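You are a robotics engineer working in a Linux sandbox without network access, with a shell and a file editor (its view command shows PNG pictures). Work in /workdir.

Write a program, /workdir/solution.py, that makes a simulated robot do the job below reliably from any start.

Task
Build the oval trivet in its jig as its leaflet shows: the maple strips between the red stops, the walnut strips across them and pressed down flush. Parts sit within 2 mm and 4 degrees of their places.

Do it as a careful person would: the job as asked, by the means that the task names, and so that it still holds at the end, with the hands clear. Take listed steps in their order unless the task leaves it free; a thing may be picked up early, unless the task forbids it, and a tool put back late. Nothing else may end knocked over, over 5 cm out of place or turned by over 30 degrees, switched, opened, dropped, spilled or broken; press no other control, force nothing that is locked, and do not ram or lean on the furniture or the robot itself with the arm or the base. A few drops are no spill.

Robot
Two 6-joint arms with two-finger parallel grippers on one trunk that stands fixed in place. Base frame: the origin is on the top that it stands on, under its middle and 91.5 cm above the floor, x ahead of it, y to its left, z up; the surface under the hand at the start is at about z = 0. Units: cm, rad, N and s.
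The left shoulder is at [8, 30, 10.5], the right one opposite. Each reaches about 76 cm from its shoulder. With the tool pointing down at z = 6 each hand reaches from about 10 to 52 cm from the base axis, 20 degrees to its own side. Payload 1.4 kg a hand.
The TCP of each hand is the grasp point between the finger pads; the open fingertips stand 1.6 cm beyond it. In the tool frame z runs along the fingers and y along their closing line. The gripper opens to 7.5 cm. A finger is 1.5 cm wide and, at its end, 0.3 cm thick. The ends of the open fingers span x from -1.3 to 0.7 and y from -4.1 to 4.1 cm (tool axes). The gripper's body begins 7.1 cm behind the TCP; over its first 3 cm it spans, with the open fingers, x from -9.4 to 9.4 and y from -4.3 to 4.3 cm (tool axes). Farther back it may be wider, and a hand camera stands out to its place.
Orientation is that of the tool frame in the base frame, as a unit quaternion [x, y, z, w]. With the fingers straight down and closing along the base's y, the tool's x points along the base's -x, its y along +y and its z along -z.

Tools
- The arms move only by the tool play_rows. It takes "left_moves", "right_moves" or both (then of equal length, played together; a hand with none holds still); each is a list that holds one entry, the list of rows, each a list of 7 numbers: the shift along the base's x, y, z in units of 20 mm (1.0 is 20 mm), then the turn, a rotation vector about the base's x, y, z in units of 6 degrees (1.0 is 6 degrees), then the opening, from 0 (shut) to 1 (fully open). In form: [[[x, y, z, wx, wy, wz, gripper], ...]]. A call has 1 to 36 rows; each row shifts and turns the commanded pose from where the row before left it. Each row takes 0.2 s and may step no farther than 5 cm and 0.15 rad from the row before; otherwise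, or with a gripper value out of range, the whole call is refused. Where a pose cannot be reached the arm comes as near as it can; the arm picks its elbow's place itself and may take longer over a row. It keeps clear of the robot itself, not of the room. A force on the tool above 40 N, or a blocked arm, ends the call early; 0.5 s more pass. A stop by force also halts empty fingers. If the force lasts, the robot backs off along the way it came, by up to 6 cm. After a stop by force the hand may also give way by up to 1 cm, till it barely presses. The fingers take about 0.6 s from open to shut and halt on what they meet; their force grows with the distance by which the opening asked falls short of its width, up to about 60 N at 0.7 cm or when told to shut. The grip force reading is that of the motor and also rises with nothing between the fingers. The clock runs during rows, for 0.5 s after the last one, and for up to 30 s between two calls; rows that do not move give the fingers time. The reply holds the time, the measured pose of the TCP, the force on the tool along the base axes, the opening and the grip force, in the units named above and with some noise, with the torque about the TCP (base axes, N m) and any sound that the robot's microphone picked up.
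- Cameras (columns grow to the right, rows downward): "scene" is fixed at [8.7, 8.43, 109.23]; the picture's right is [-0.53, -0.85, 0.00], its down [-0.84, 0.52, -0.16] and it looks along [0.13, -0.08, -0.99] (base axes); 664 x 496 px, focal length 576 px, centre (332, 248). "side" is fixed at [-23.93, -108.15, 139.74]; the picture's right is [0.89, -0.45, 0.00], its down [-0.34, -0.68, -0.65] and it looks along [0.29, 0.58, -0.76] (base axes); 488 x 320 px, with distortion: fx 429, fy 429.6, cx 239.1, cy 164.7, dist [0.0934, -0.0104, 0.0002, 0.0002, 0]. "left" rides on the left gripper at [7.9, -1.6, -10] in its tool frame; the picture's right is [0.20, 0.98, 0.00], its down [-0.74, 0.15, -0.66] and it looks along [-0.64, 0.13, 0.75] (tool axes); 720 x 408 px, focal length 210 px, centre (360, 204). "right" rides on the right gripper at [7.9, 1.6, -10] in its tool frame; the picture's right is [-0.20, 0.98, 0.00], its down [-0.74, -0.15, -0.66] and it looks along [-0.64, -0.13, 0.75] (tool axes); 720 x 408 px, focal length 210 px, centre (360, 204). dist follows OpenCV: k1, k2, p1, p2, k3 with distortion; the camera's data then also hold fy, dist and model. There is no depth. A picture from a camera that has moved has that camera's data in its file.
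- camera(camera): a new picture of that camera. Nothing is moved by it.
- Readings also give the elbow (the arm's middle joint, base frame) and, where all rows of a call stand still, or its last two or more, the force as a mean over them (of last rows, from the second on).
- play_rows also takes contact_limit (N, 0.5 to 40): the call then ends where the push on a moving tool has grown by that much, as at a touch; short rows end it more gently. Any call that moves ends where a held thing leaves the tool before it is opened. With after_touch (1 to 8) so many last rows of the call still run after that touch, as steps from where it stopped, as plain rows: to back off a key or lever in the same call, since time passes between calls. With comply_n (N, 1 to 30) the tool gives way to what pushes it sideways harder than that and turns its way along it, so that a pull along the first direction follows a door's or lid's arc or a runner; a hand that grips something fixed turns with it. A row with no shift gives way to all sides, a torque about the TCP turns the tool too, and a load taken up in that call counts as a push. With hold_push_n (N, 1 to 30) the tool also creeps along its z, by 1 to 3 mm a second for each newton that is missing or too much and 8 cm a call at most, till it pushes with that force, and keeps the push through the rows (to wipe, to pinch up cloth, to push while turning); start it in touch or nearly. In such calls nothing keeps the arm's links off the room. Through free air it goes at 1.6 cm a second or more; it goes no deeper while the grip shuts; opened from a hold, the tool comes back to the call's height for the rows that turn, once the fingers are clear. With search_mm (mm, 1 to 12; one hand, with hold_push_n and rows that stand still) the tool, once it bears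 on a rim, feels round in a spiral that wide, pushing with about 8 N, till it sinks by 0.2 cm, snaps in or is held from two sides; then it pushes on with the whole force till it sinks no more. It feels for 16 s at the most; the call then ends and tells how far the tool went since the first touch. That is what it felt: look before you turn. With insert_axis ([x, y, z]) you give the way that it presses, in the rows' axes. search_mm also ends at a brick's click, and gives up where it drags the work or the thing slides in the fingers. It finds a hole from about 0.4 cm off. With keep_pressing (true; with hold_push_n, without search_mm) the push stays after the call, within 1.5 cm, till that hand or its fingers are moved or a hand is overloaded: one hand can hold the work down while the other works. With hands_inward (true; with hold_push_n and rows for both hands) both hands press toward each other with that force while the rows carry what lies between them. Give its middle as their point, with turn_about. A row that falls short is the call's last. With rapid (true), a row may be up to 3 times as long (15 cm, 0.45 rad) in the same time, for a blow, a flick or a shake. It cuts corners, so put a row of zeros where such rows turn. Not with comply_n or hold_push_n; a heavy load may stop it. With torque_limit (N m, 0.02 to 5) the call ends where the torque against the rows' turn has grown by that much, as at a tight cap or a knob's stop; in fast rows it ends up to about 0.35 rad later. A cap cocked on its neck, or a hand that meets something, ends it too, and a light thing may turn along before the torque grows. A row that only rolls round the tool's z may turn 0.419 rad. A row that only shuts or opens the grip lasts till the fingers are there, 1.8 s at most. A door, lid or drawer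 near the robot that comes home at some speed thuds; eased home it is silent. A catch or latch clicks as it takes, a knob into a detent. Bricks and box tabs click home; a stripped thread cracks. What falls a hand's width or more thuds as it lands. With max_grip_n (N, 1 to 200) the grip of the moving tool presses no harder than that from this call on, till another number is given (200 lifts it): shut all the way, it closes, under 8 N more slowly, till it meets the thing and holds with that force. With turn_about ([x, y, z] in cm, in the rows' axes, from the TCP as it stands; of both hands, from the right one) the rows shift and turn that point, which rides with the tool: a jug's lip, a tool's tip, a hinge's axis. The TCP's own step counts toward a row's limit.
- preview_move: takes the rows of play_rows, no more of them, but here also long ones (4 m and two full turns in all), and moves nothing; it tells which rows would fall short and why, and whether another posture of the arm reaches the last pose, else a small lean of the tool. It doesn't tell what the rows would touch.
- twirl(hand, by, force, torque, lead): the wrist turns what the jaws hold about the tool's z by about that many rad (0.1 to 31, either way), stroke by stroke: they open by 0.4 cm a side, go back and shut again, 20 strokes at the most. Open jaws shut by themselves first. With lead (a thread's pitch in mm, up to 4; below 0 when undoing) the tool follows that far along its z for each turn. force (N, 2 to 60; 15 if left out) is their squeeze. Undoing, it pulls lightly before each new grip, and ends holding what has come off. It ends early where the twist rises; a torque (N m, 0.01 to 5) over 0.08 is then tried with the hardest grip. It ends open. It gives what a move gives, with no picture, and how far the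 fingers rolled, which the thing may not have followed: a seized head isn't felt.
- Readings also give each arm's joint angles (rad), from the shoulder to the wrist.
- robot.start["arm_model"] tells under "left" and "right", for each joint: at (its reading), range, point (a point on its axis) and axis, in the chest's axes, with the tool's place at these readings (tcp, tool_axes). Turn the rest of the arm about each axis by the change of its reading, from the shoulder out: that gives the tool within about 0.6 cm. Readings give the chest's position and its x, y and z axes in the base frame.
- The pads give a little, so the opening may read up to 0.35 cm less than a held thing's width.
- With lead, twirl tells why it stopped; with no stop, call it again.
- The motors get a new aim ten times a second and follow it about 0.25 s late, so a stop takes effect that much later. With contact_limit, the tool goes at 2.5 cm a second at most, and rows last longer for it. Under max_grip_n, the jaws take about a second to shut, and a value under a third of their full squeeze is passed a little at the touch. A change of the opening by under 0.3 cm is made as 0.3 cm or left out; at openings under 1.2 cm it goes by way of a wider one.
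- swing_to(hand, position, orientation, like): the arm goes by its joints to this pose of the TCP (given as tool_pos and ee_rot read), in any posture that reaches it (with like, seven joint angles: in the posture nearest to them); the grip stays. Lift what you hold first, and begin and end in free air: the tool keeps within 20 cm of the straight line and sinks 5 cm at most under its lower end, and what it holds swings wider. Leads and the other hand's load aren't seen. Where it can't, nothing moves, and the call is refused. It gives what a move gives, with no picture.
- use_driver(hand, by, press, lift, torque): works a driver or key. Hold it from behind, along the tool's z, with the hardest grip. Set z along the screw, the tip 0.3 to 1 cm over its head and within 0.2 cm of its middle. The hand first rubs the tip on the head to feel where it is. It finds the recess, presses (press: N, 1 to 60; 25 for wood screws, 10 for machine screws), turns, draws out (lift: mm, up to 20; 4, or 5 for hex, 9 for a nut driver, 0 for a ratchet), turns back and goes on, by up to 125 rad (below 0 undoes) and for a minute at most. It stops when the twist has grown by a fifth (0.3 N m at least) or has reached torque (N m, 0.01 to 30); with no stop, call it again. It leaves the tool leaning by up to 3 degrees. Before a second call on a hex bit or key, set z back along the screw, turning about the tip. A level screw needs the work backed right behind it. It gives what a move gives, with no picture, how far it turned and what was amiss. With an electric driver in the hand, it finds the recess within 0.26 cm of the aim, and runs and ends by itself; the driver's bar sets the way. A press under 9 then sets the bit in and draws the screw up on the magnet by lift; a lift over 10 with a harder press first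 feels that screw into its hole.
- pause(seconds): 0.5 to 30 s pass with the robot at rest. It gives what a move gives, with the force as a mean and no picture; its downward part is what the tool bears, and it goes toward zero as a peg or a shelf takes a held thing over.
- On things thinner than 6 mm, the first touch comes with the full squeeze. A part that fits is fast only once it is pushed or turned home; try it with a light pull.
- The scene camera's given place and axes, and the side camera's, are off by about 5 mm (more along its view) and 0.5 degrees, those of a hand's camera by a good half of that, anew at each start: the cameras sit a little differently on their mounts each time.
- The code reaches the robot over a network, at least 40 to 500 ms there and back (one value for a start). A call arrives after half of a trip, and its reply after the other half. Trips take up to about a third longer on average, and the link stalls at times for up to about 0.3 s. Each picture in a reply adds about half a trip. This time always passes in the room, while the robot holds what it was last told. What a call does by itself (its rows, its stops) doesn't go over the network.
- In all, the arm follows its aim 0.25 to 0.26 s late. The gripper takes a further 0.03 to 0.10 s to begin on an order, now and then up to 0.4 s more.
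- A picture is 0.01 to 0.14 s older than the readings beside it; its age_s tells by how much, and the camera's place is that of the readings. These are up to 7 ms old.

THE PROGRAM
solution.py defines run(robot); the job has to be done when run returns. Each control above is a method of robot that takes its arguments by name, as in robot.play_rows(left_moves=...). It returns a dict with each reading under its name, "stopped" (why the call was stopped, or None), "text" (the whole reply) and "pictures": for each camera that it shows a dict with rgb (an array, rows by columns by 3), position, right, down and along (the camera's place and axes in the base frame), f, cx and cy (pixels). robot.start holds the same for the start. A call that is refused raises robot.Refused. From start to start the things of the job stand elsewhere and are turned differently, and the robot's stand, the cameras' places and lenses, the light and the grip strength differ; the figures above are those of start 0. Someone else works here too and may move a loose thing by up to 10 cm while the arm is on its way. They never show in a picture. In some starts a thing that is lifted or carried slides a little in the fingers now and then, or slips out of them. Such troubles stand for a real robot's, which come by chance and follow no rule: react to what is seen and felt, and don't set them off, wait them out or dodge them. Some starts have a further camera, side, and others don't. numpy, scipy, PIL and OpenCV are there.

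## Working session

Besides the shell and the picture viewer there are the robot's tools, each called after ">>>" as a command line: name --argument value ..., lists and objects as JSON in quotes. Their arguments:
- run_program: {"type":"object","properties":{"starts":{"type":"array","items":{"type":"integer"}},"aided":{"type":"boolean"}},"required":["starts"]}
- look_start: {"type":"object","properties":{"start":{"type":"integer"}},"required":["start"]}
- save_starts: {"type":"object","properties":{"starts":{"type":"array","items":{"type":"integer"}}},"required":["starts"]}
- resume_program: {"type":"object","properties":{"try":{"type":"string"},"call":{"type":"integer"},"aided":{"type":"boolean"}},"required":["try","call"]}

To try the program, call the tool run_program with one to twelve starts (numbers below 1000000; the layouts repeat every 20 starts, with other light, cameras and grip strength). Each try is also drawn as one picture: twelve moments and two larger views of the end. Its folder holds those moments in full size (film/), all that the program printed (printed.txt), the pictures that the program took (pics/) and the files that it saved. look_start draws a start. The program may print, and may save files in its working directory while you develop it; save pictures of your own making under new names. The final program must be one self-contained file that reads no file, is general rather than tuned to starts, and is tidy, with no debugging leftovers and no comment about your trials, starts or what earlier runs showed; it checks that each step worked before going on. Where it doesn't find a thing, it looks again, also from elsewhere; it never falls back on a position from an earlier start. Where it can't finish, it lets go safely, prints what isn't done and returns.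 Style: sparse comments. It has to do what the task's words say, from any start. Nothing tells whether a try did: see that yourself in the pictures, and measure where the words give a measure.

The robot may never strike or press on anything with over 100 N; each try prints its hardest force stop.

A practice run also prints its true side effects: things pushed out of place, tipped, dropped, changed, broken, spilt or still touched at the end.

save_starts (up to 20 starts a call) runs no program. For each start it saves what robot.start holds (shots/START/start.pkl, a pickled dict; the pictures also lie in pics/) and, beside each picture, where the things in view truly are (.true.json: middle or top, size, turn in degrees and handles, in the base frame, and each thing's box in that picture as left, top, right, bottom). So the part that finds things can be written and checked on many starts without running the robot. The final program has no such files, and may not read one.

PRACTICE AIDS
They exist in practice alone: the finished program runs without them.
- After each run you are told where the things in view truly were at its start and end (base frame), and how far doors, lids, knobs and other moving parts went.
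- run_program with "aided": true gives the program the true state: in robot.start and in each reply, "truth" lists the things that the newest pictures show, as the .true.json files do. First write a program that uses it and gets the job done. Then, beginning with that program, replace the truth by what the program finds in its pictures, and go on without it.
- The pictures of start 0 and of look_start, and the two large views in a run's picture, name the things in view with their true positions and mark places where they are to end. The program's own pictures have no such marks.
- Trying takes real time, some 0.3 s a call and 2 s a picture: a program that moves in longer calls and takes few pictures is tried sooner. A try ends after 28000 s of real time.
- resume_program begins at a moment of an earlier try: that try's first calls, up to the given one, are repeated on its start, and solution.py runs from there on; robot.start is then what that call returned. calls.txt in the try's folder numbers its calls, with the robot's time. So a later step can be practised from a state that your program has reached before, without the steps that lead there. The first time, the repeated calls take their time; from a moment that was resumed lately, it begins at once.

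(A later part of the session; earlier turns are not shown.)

>>> run_program --starts '[142,144,157]' --aided true

```text
start 142: the program ran to its end; ended at 1354 s after 534 calls; force stops 0; side effects: none; picture: runs/025_start142/film.png
truly, at the start (base frame, cm): short notched maple strip middle [28.8, 16.0, 2.1], turned 0.0 degrees; medium notched maple strip middle [36.0, 24.8, 2.1], turned 0.0 degrees; long notched maple strip middle [36.0, 7.2, 2.1], turned 0.0 degrees; medium notched maple strip middle [37.0, 11.6, 2.1], turned 0.0 degrees; short notched maple strip middle [41.0, 20.4, 2.1], turned 0.0 degrees; short notched walnut strip middle [28.5, -36.0, 2.1], turned 0.0 degrees; medium notched walnut strip middle [34.0, -27.2, 2.1], turned 0.0 degrees; long notched walnut strip middle [36.0, -44.8, 2.1], turned 0.0 degrees; long notched walnut strip middle [37.5, -31.6, 2.1], turned 0.0 degrees; medium notched walnut strip middle [39.0, -40.4, 2.1], turned 0.0 degrees; short notched walnut strip middle [43.0, -36.0, 2.1], turned 0.0 degrees; trivet leaflet middle [63.3, -30.9, 13.3], turned -92.0 degrees; grey kit board middle [36.0, -10.0, 0.6], turned -90.0 degrees; trivet jig middle [32.5, -10.0, 2.2], turned -90.0 degrees; featherboard leaflet middle [63.1, 14.0, 13.3], turned -90.0 degrees; ear defenders middle [58.0, -61.6, 4.1], turned -90.0 degrees
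truly, at the end (base frame, cm): short notched maple strip middle [28.8, 16.0, 2.1], turned 0.0 degrees; medium notched maple strip middle [36.0, 24.8, 2.1], turned 0.0 degrees; long notched maple strip middle [32.5, -10.0, 3.5], turned -90.0 degrees; medium notched maple strip middle [34.1, -10.5, 3.5], turned 90.0 degrees; short notched maple strip middle [41.0, 20.4, 2.1], turned 0.0 degrees; short notched walnut strip middle [28.5, -36.0, 2.1], turned 0.0 degrees; medium notched walnut strip middle [34.0, -27.2, 2.1], turned 0.0 degrees; long notched walnut strip middle [36.0, -44.8, 2.1], turned 0.0 degrees; long notched walnut strip middle [37.5, -31.6, 2.1], turned 0.0 degrees; medium notched walnut strip middle [39.0, -40.4, 2.1], turned 0.0 degrees; short notched walnut strip middle [43.0, -36.0, 2.1], turned 0.0 degrees; trivet jig middle [32.5, -10.0, 2.2], turned -90.0 degrees; grey kit board middle [36.0, -10.0, 0.6], turned -90.0 degrees; trivet leaflet middle [63.3, -30.9, 13.3], turned -92.0 degrees; featherboard leaflet middle [63.1, 14.0, 13.3], turned -90.0 degrees; ear defenders middle [58.0, -61.6, 4.1], turned -90.0 degrees
Not done: 21.2 cm maple in row +1, 21.2 cm maple in row -1, 14.2 cm maple in row +2, 14.2 cm maple in row -2, 20.0 cm walnut in row +0.5, 20.0 cm walnut in row -0.5, 17.2 cm walnut in row +1.5, 17.2 cm walnut in row -1.5, 10.6 cm walnut in row +2.5, 10.6 cm walnut in row -2.5

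start 144: the program ran to its end; ended at 1236 s after 502 calls; force stops 0; side effects: none; picture: runs/025_start144/film.png
truly, at the start (base frame, cm): short notched maple strip middle [23.8, 16.0, 2.1], turned 0.0 degrees; medium notched maple strip middle [31.0, 24.8, 2.1], turned 0.0 degrees; long notched maple strip middle [31.0, 7.2, 2.1], turned 0.0 degrees; medium notched maple strip middle [32.0, 11.6, 2.1], turned 0.0 degrees; short notched maple strip middle [36.0, 20.4, 2.1], turned 0.0 degrees; short notched walnut strip middle [23.5, -36.0, 2.1], turned 0.0 degrees; medium notched walnut strip middle [29.0, -27.2, 2.1], turned 0.0 degrees; long notched walnut strip middle [31.0, -44.8, 2.1], turned 0.0 degrees; long notched walnut strip middle [32.5, -31.6, 2.1], turned 0.0 degrees; medium notched walnut strip middle [34.0, -40.4, 2.1], turned 0.0 degrees; short notched walnut strip middle [38.0, -36.0, 2.1], turned 0.0 degrees; trivet leaflet middle [58.1, -30.0, 13.3], turned -90.0 degrees; featherboard leaflet middle [58.1, 14.0, 13.3], turned -90.0 degrees; grey kit board middle [31.0, -10.0, 0.6], turned -90.0 degrees; trivet jig middle [27.5, -10.0, 2.2], turned -90.0 degrees; ear defenders middle [53.0, -61.6, 4.1], turned -90.0 degrees
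truly, at the end (base frame, cm): short notched maple strip middle [23.8, 16.0, 2.1], turned 0.0 degrees; medium notched maple strip middle [26.0, -9.8, 3.6], turned -90.0 degrees; long notched maple strip middle [27.7, -10.0, 3.7], turned -90.0 degrees; medium notched maple strip middle [27.5, 6.2, 1.8], turned -180.0 degrees; short notched maple strip middle [36.0, 20.4, 2.1], turned 0.0 degrees; short notched walnut strip middle [23.5, -36.0, 2.1], turned 0.0 degrees; medium notched walnut strip middle [29.0, -27.2, 2.1], turned 0.0 degrees; long notched walnut strip middle [31.0, -44.8, 2.1], turned 0.0 degrees; long notched walnut strip middle [32.5, -31.6, 2.1], turned 0.0 degrees; medium notched walnut strip middle [34.0, -40.4, 2.1], turned 0.0 degrees; short notched walnut strip middle [38.0, -36.0, 2.1], turned 0.0 degrees; trivet jig middle [27.5, -10.0, 2.2], turned -90.0 degrees; grey kit board middle [31.0, -10.0, 0.6], turned -90.0 degrees; trivet leaflet middle [58.1, -30.0, 13.3], turned -90.0 degrees; featherboard leaflet middle [58.1, 14.0, 13.3], turned -90.0 degrees; ear defenders middle [53.0, -61.6, 4.1], turned -90.0 degrees
Not done: 23.8 cm maple in row +0, 21.2 cm maple in row +1, 21.2 cm maple in row -1, 14.2 cm maple in row +2, 14.2 cm maple in row -2, 20.0 cm walnut in row +0.5, 20.0 cm walnut in row -0.5, 17.2 cm walnut in row +1.5, 17.2 cm walnut in row -1.5, 10.6 cm walnut in row +2.5, 10.6 cm walnut in row -2.5

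start 157: the program ran to its end; ended at 1739 s after 692 calls; force stops 0; side effects: none; picture: runs/025_start157/film.png
truly, at the start (base frame, cm): short notched maple strip middle [23.8, 21.0, 2.1], turned 0.0 degrees; medium notched maple strip middle [31.0, 29.8, 2.1], turned 0.0 degrees; long notched maple strip middle [31.0, 12.2, 2.1], turned 0.0 degrees; medium notched maple strip middle [32.0, 16.6, 2.1], turned 0.0 degrees; short notched maple strip middle [36.0, 25.4, 2.1], turned 0.0 degrees; short notched walnut strip middle [23.5, -31.0, 2.1], turned 0.0 degrees; medium notched walnut strip middle [29.0, -22.2, 2.1], turned 0.0 degrees; long notched walnut strip middle [31.0, -39.8, 2.1], turned 0.0 degrees; long notched walnut strip middle [32.5, -26.6, 2.1], turned 0.0 degrees; medium notched walnut strip middle [34.0, -35.4, 2.1], turned 0.0 degrees; short notched walnut strip middle [38.0, -31.0, 2.1], turned 0.0 degrees; trivet leaflet middle [58.1, -25.0, 13.3], turned -90.0 degrees; featherboard leaflet middle [58.1, 19.0, 13.3], turned -90.0 degrees; grey kit board middle [31.0, -5.0, 0.6], turned -90.0 degrees; trivet jig middle [27.5, -5.0, 2.2], turned -90.0 degrees; ear defenders middle [53.0, -56.6, 4.1], turned -90.0 degrees
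truly, at the end (base frame, cm): short notched maple strip middle [23.8, 21.0, 2.1], turned 0.0 degrees; medium notched maple strip middle [25.9, -5.5, 3.5], turned -90.0 degrees; long notched maple strip middle [27.5, -5.0, 3.5], turned -90.0 degrees; medium notched maple strip middle [30.9, -5.0, 3.5], turned -90.0 degrees; short notched maple strip middle [36.0, 25.4, 2.1], turned 0.0 degrees; short notched walnut strip middle [23.5, -31.0, 2.1], turned 0.0 degrees; medium notched walnut strip middle [29.0, -22.2, 2.1], turned 0.0 degrees; long notched walnut strip middle [31.0, -39.8, 2.1], turned 0.0 degrees; long notched walnut strip middle [32.5, -26.6, 2.1], turned 0.0 degrees; medium notched walnut strip middle [34.0, -35.4, 2.1], turned 0.0 degrees; short notched walnut strip middle [38.0, -31.0, 2.1], turned 0.0 degrees; trivet jig middle [27.5, -5.0, 2.2], turned -90.0 degrees; trivet leaflet middle [58.1, -25.0, 13.3], turned -90.0 degrees; grey kit board middle [31.0, -5.0, 0.6], turned -90.0 degrees; featherboard leaflet middle [58.1, 19.0, 13.3], turned -90.0 degrees; ear defenders middle [53.0, -56.6, 4.1], turned -90.0 degrees
Not done: 21.2 cm maple in row -1, 14.2 cm maple in row +2, 14.2 cm maple in row -2, 20.0 cm walnut in row +0.5, 20.0 cm walnut in row -0.5, 17.2 cm walnut in row +1.5, 17.2 cm walnut in row -1.5, 10.6 cm walnut in row +2.5, 10.6 cm walnut in row -2.5
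```

```bash
cd /workdir && ls && wc -l src/*.py && ls runs | tail -30
```

```text
build.py
dev
pics
runs
sets
shots
solution.py
src
src_bak_019
src_bak_022
start0
view
  234 src/1_model.py
  335 src/2_vision.py
  202 src/3_arm.py
   74 src/4_bench.py
  333 src/5_eyes.py
  377 src/6_job.py
   68 src/9_dev.py
 1623 total
019_start22
019_start25
019_start26
020_start20
020_start22
020_start25
020_start26
021_start100
021_start101
021_start103
021_start105
021_start108
021_start109
021_start111
021_start112
021_start113
021_start114
022_start122
022_start124
022_start137
023_start122
023_start124
023_start137
024_start127
024_start130
024_start25
024_start26
025_start142
025_start144
025_start157
```

```bash
cd /workdir && cat src/6_job.py
```

```text
# ---------------------------------------------------------------- the job

CARRY = 8.0
SHAKE = np.array([0.25, 0.25, 1.2 * DEG])
SHAKES = np.array([(1, 0, 1), (0, 1, -1), (-1, 0, 1), (0, -1, -1), (1, 0, -1), (0, 1, 1), (-1, 0, -1), (0, -1, 1), (0, 0, 0)])
Grip = collections.namedtuple("Grip", "arm tool room")


class Job(Watch):
    def __init__(self, robot):
        super().__init__(robot)
        self.presses, self.random = 0, np.random.default_rng(0)

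    def grips(self, strip, leans=(20, 10, 0, 30)):
        """The ways to take a strip, best first, or shuffled after repeated setbacks. `tool` is in the strip's frame."""
        choices = []
        for flip, along in itertools.product((np.eye(4), FLIP), strip.teeth):
            room = self.finger_room(strip, strip.T @ flip, along)
            end_unseen = max(along + strip.length / 2 - 8.5, 0) * (strip.wood == WALNUT)
            cost = abs(along + 1) / 3 + end_unseen + 12 * max(0.5 - room.min(), 0)
            for rank, lean in enumerate(leans):
                tool = flip @ tool_pose((along + (lean - 11) / 50, 0, strip.grip_level), 0, lean * DEG)
                choices.append((cost + rank + self.random.uniform(0, 3) * (self.setbacks // 2), tool, room))
        choices = [choice for choice in choices if choice[2].min() >= 0] or choices
        for (_, tool, room), arm in itertools.product(sorted(choices, key=lambda c: c[0]), self.nearest(strip)):
            if arm.reaches(strip.T @ tool, raised(strip.T @ tool, max(CARRY - strip.T[2, 3], 2.5))):
                yield Grip(arm, tool, room.clip(0.15))

    def facing(self, arm, tool, goal):
        """The goal, or the goal turned end for end, to which an arm can bring a strip held at `tool`."""
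        for T in (goal, goal @ FLIP):
            if arm.reaches(T @ tool, raised(T @ tool, CARRY - T[2, 3])):
                return T
        return None

    def take(self, strip, grip, least_match=0.35):
        """Steers the fingers round a strip and closes them."""
        arm, (plus, minus) = grip.arm, grip.room
        aim = grip.tool @ pose((0, (plus - minus) / 2, 0))
        note("take", arm.side, fmt(difference(grip.tool, tool_pose((0, 0, 0)))), grip.room)  #dev
        self.use(arm)
        self.travel(arm, raised(strip.T @ aim, 2.2), strip.size[1] + plus + minus)
        for height in (2.2, 0):
            for attempt in range(4):
                if attempt or not height:
                    arm.move(raised(strip.T @ aim, height), stride=1.0)
                self.look(arm)
                if strip.match < least_match * (1 if height else 0.6):
                    raise Setback("the strip has moved")
                error = np.abs(difference(inv(strip.T) @ raised(arm.T, -height), aim))
                note("  take error", height, fmt(error), round(strip.match, 2))  #dev
                if error[1] < 0.5 * grip.room.min() and (height or error[0] < 0.25 and error[2] < 0.15):
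                    break
                if not height and error[2] > (0.3 if attempt else 0.5):
                    raise Setback("the fingers can't get down beside the strip")
        arm.grip(0)
        note("  width", arm.width, "lag", fmt(arm.lag))  #dev
        if arm.width < 0.8 or abs(arm.width + 0.1 - strip.size[1]) > 0.3 and strip.roll % 1 == 0:
            raise Setback("the strip isn't between the fingers")
        off = difference(grip.tool @ inv(arm.T) @ strip.T, np.eye(4))
        arm.held, arm.hold = strip, inv(grip.tool) @ pose(off[:3] * (1, 0, 1), off[3:] * (0, 1, 0))
        self.loose.remove(strip)

    def carry(self, arm, T):
        """Lifts the held strip, and brings it level to a pose at carrying height above T."""
        here = arm.T @ arm.hold
        level = pose((*here[:2, 3], max(CARRY, here[2, 3] + 1.5)), (0, 0, heading(here)))
        lift = [raised(arm.T, 1.0), level @ inv(arm.hold)] if here[2, 3] < 9 else []
        arm.move(*lift, raised(T, CARRY - T[2, 3]) @ inv(arm.hold), stride=3.0)
        self.look_held(arm)

    def look_held(self, arm):
        if arm.width < 0.6:
            raise Setback("the strip has slipped out")
        self.look(arm)

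    def release(self, arm, room):
        """Opens the fingers, rises, and counts the strip as loose again."""
        strip = arm.held
        arm.move(arm.T, touching=True, wait=0)
        arm.grip(strip.size[1] + 1.2)
        strip.T, strip.slack, arm.held = arm.T @ arm.hold, room, None
        self.loose.append(strip)
        arm.move(raised(arm.T, 3.0), stride=1.0)

    def parking(self, arm):
        """A free pose on the board for the held strip, if possible within reach of an arm that can lay it."""
        strip, usual = arm.held, tool_pose((-1.7, 0, 0), 0, 20 * DEG)
        arms = self.arms if strip.wood == MAPLE else self.arms[::-1]
        layers = [other for other in arms if self.facing(other, usual, self.goal(self.step)) is not None]
        for layer, margin in [*itertools.product(layers, [2.4]), *itertools.product(layers + [arm], [1.7])]:
            near = self.jig.T[:3, 3] + (0, 0.5 * layer.chain.points[0, 1], 0)
            for spot in self.free_spots(strip, near, margin)[::3]:
                T = self.facing(arm, inv(arm.hold), spot)
                if T is not None and self.facing(layer, usual, spot) is not None:
                    return T
        raise Setback("there is no room to put the strip down")

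    def put_down(self, arm):
        strip, T = arm.held, self.parking(arm)
        note("put down at", T[:3, 3].round(1), round(heading(T) / DEG))  #dev
        self.carry(arm, T)
        arm.move(raised(T, 0.8) @ inv(arm.hold), stride=1.5)
        self.look_held(arm)
        arm.move(raised(T, -0.3) @ inv(arm.hold), stride=0.4, touching=True)
        self.release(arm, LYING)
        self.settle(strip, strip.T[:3, 3], heading(strip.T), self.loose)

    def meeting(self, strip, grip):
        """How one hand can offer a strip to the other in mid-air, a quarter turn nearer upright.

        Returns the taker, the giver's pose, the turn, and where along the strip the taker should grip."""
        taker = self.arms[grip.arm is self.arms[0]]
        side = np.sign(taker.chain.points[0, 1])
        middle = np.array([34, 7 * side, 14])
        for turns, flip in itertools.product((1, -1), (np.eye(4), FLIP)):
            T = pose(middle, (0, 0, taker.chain.bearing(middle))) @ flip @ quarter(turns) @ grip.tool
            ahead = apply(flip @ grip.tool, TIP)[0]
            if (strip.roll + turns) % 4 != 2 and ahead > 1 and T[1, 2] * side > 0 and grip.arm.reaches(T):
                return taker, T, turns, min(strip.teeth, key=lambda tooth: abs(ahead - 2 * PITCH - tooth))
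        return None

    def turn_over(self, strip):
        """Gives a strip a quarter turn about its length by passing it from one hand to the other."""
        for grip in self.grips(strip, leans=(0, 10, 20)):
            meeting = self.meeting(strip, grip)
            if meeting:
                break
        else:
            return self.shift(strip)
        giver, (taker, T, turns, along) = grip.arm, meeting
        self.use(taker)
        self.take(strip, grip)
        giver.move(raised(giver.T, 1.0), raised(giver.T, 9 - giver.tip[2]), T, stride=3.0)
        if giver.width < 0.6:
            raise Setback("the strip has slipped out")
        offered = Strip(strip.wood, strip.length, giver.T @ giver.hold @ quarter(-turns))
        offered.roll, offered.slack = (strip.roll + turns) % 4, LEANING
        self.loose.append(offered)
        try:
            self.receive(taker, offered, along)
        except Setback:
            self.loose.remove(offered)
            taker.grip(4.0)
            taker.move(raised(taker.T, 3.0), stride=2.0)
            self.park(taker)
            raise
        giver.held = None
        giver.grip(3.5)
        giver.move(giver.T @ pose((0, 0, -5)), stride=2.0)
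        self.park(giver)
        self.put_down(taker)

    def receive(self, arm, strip, along):
        """Finds the strip that the other hand offers, and grips it."""
        _, view = self.observe(strip, [arm], turns=(30, 0))
        rivals = [Body(strip.shape, strip.T, LEANING) for _ in range(3)]
        for body, spread in zip(rivals[1:], (0.6, 1.5)):
            body.T = search([view], [body], body.T, slack(*[spread] * 3, 3, 3, 3)) @ body.T
        body = rivals[np.argmax(compare([view], rivals))]
        note("  offered", [round(b.match, 2) for b in rivals], round(body.match, 2), fmt(difference(body.T, strip.T)))  #dev
        dev_draw(view, [body], "x")  #dev
        if body.match < 0.35:
            raise Setback("the offered strip can't be seen")
        strip.T = body.T
        for flip, lean in itertools.product((np.eye(4), FLIP), (20, 30, 10)):
            tool = flip @ tool_pose((along, 0, strip.size[2] / 2 - 1.0), 0, lean * DEG)
            if arm.reaches(strip.T @ tool, raised(strip.T @ tool, 2.2)):
                return self.take(strip, Grip(arm, tool, np.array([1.0, 1.0])), least_match=0)
        raise Setback("the offered strip is out of reach")

    def shift(self, strip):
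        """Moves a strip to where it can be taken better."""
        for grip in self.grips(strip):
            self.take(strip, grip)
            return self.put_down(grip.arm)
        raise Setback("no hand can take the strip")

    def touch(self, arms, spot, depth, slide=0.0):
        """Presses the closed fingertips on a spot, and draws them along its y."""
        for arm, lean, flip in itertools.product(arms, (20, 10, 30, 0), (np.eye(4), FLIP)):
            T = spot @ flip @ tool_pose((0, 0, 0.2), 0, lean * DEG)
            if arm.reaches(T, raised(T, 3)):
                break
        else:
            raise Setback("the strip is out of reach")
        self.use(arm)
        self.travel(arm, raised(T, 2.0), 0)
        self.look(arm)
        aside = pose(slide * spot[:3, 1]) @ T
        arm.move(raised(T, -depth), raised(aside, -depth), stride=0.6, touching=True)
        note("  pressed lag", fmt(arm.lag), arm.force)  #dev
        arm.move(raised(aside, 2.5), stride=1.0, wait=0)

    def make_room(self, strip):
        """If no finger fits between a strip and its neighbour, drags it toward its free side."""
        rooms = np.array([self.finger_room(strip, strip.T, along) for along in strip.teeth])
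        plus, minus = rooms.mean(0)
        if rooms.min(1).max() >= 0 or max(plus, minus) < 0.4 and self.on_jig(strip):
            return
        top = pose(apply(strip.T, (min(strip.teeth, key=abs), 0, strip.size[2] / 2)), (0, 0, heading(strip.T)))
        note("drag", rooms.round(2).tolist())  #dev
        self.touch(self.nearest(strip), top, 0.6, 1.8 if plus > minus else -1.8)
        raise Setback("the strip had to be dragged clear")

    def steer(self, arm, goal):
        """Looks at the held strip over its goal in the jig's frame, and returns how far off it is."""
        self.look_held(arm)
        if self.jig.match < 0.42:
            raise Setback("the jig is not where it was seen")
        return arm.held.miss(self.jig.T @ goal)

    def hover(self, arm, goal):
        for _ in range(4):
            arm.move(self.jig.T @ goal @ inv(arm.hold), stride=1.0)
            miss = self.steer(arm, goal)
            note("  hover miss", miss.round(2), dev_truth(self, arm, self.jig.T @ goal))  #dev
            if (np.abs(miss) < (0.13, 0.15, 0.15, 0.3, 0.3)).all():
                return

    def lay(self, arm, goal):
        """Lowers the held strip into its stops or notches, easing it in under light pressure, and lets go."""
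        self.carry(arm, self.jig.T @ goal)
        walnut = arm.held.wood == WALNUT
        clear, low, deep, limits = (2.2, 0.35, 0.42, (0.65, 0.75, 0.95)) if walnut else (1.0, 0.15, 0.33, (0.33,) * 3)
        for shallow in limits:
            self.hover(arm, raised(goal, clear))
            nudge, height, shakes = np.zeros(3), low, [np.zeros(3)]
            for enough in (deep, deep, shallow, shallow, shallow):
                aims = [pose((x, y, height), (0, 0, yaw)) for x, y, yaw in nudge + shakes]
                arm.move(*(self.jig.T @ goal @ aim @ inv(arm.hold) for aim in aims), stride=0.6, touching=True)
                miss = self.steer(arm, goal)
                note("  down", miss.round(2), "lag", fmt(arm.lag), arm.force, dev_truth(self, arm, self.jig.T @ goal))  #dev
                if miss[3:].mean() < enough and miss[3:].max() < enough + 0.4 * walnut:
                    return self.release(arm, LANDED)
                if np.abs(miss[:3]).max() > 0.7:
                    break
                nudge = np.clip(nudge - (miss[0], miss[1:3].mean(), (miss[2] - miss[1]) / arm.held.length), -2 * SHAKE, 2 * SHAKE)
                height, shakes = miss[3:].mean() - 0.4, SHAKE * SHAKES
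            arm.move(raised(arm.T, clear + 0.3 - miss[3:].mean()), stride=1.0)
        raise Setback("the strip won't go in")

    def press(self, arm, strip, goal):
        """Presses a walnut strip down, at its middle or near its higher end."""
        a, b = strip.miss(goal)[3:]
        along = 0 if abs(a - b) < 0.3 else np.sign(b - a) * (strip.length / 2 - 3)
        self.touch([arm, *self.arms], goal @ pose((along, 0, HIGH / 2)), 0.7 - max(a + b, 0) / 2)
        self.presses, strip.slack = self.presses + 1, LANDED

    def sits(self, strip, step, height=0.3):
        miss = np.abs(strip.miss(self.goal(step)))
        note("  sits?", strip.miss(self.goal(step)).round(2), round(strip.match, 2), dev_truth(self, None, self.goal(step)))  #dev
        return not strip.roll and miss[0] < 0.3 and miss[1:3].max() < 0.25 and miss[3:].max() < height

    def fetch(self, strip, step):
        """Takes an upright strip and lays it in its place, or first moves it to where that can be done."""
        for grip in self.grips(strip):
            goal = self.facing(grip.arm, grip.tool, self.goal(step))
            if goal is not None and abs(apply(grip.tool, TIP)[0]) < strip.length / 2 - 1.2:
                goal = inv(self.jig.T) @ goal
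                self.take(strip, grip)
                return self.lay(grip.arm, goal)
        self.shift(strip)

    def advance(self, step):
        """Looks at a step's strip, or first at any other that is in the way, and does the next thing that it needs."""
        goal = self.goal(step)
        alike = [s for s in self.loose if (s.wood, s.length) == step[:2]]
        strays = [s for s in self.loose if s not in alike and s.slack is not LANDED and self.on_jig(s)]
        if not alike:
            raise Setback("the strip was not found")
        strip = min(strays or alike, key=lambda s: norm(s.T[:2, 3] - goal[:2, 3]) - 20 * s.T[2, 3])
        laid = strip.slack is LANDED
        arm = self.inspect(strip, goal)
        if strays:
            if self.on_jig(strip):
                self.make_room(strip)
                self.shift(strip)
        elif self.sits(strip, step) and (strip.wood == MAPLE or self.presses):
            self.loose.remove(strip)
            self.record(self.done + [step])
            self.presses = self.setbacks = 0
        elif strip.wood == WALNUT and self.presses < 3 and self.sits(strip, step, 1.2):
            self.press(arm, strip, goal)
        elif laid:
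            raise Setback("the strip doesn't sit in its place")
        else:
            self.presses = 0
            self.make_room(strip)
            if strip.roll % 1:
                self.shift(strip)
            elif strip.roll:
                self.turn_over(strip)
            else:
                self.fetch(strip, step)

    def audit(self):
        """Looks over the uppermost layer; any strip that no longer sits in its place counts as loose again."""
        top = WALNUT if any(step[0] == WALNUT for step in self.done) else MAPLE
        laid = {step: Strip(*step[:2], self.goal(step)) for step in self.done if step[0] == top}
        middle = Strip(*STEPS[0][:2], self.goal(STEPS[0]))
        arm, view = self.observe(middle, self.nearest(list(laid.values())[-1]), height=9.0, turns=(45, 25, 0))
        bodies = [Body(strip.shape, self.goal(step), LANDED) for step, strip in laid.items()]
        self.record([step for step in self.done if step not in laid])
        view.set_backdrop(list(self.models(arm).values()))
        fit([view], bodies)
        dev_draw(view, bodies, "x")  #dev
        for (step, strip), body in zip(laid.items(), bodies):
            strip.T, strip.slack, strip.match = body.T, LANDED, body.match
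            if body.samples < 25 or self.sits(strip, step, 0.4) and body.match > 0.4:
                self.record(self.done + [step])
            else:
                note("AUDIT flags", step)  #dev
                self.loose.append(strip)

    def recover(self):
        """Empties the hands and finds everything anew, from other viewpoints each time."""
        for arm in self.arms:
            if arm.held:
                arm.grip(0)
                if arm.width > 0.6:
                    self.locate_jig(self.scene_view((0, 0)))
                    arm.bias.stale |= self.setbacks > 1
                    self.put_down(arm)
                arm.held = None
            elif arm.opening < 1:
                arm.grip(3.0)
        if self.setbacks % 3 == 0 and self.setbacks:
            self.survey(list(self.hand_views()))
        else:
            self.survey_scene([(25, 25)] * (self.setbacks % 3 == 2) + [(55, 0), (0, 55)])

    def build(self):
        """Works through the leaflet. What is laid is checked again after each layer and each setback."""
        tries, lost, checked = collections.Counter(), True, None
        while tries[self.step] < 40:
            step = self.step
            tries[step] += 1
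            try:
                if lost:
                    self.recover()
                    lost, checked = False, None
                elif checked is None or checked != self.done and step in (STEPS[len(MAPLE_ROWS)], None):
                    if self.done:
                        self.audit()
                    checked = self.done
                elif step is None:
                    return True
                else:
                    note("STEP", step)  #dev
                    self.advance(step)
            except Setback as problem:
                note("SETBACK", problem)  #dev
                print("Looking again:", problem)
                self.setbacks, lost = self.setbacks + 1, True
        return False

    def withdraw(self):
        """Sets down whatever is still held, and takes both hands out of the way."""
        for arm in self.arms:
            try:
                if arm.held:
                    arm.move(raised(arm.T, BOARD_TOP + 1 - arm.tip[2]), stride=0.5, touching=True)
                    self.release(arm, LEANING)
                self.park(arm)
            except Setback as problem:
                print(f"The {arm.side} hand can't withdraw: {problem}")


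def run(robot):
    robot = dev_robot(robot)  #dev
    job = Job(robot)
    if not job.build():
        missing = [f"{length} cm {'maple' if wood == MAPLE else 'walnut'} in row {row:+g}"
                   for wood, length, row in STEPS if (wood, length, row) not in job.done]
        print("Not done:", ", ".join(missing) or "the last check of the trivet")
    job.withdraw()
```

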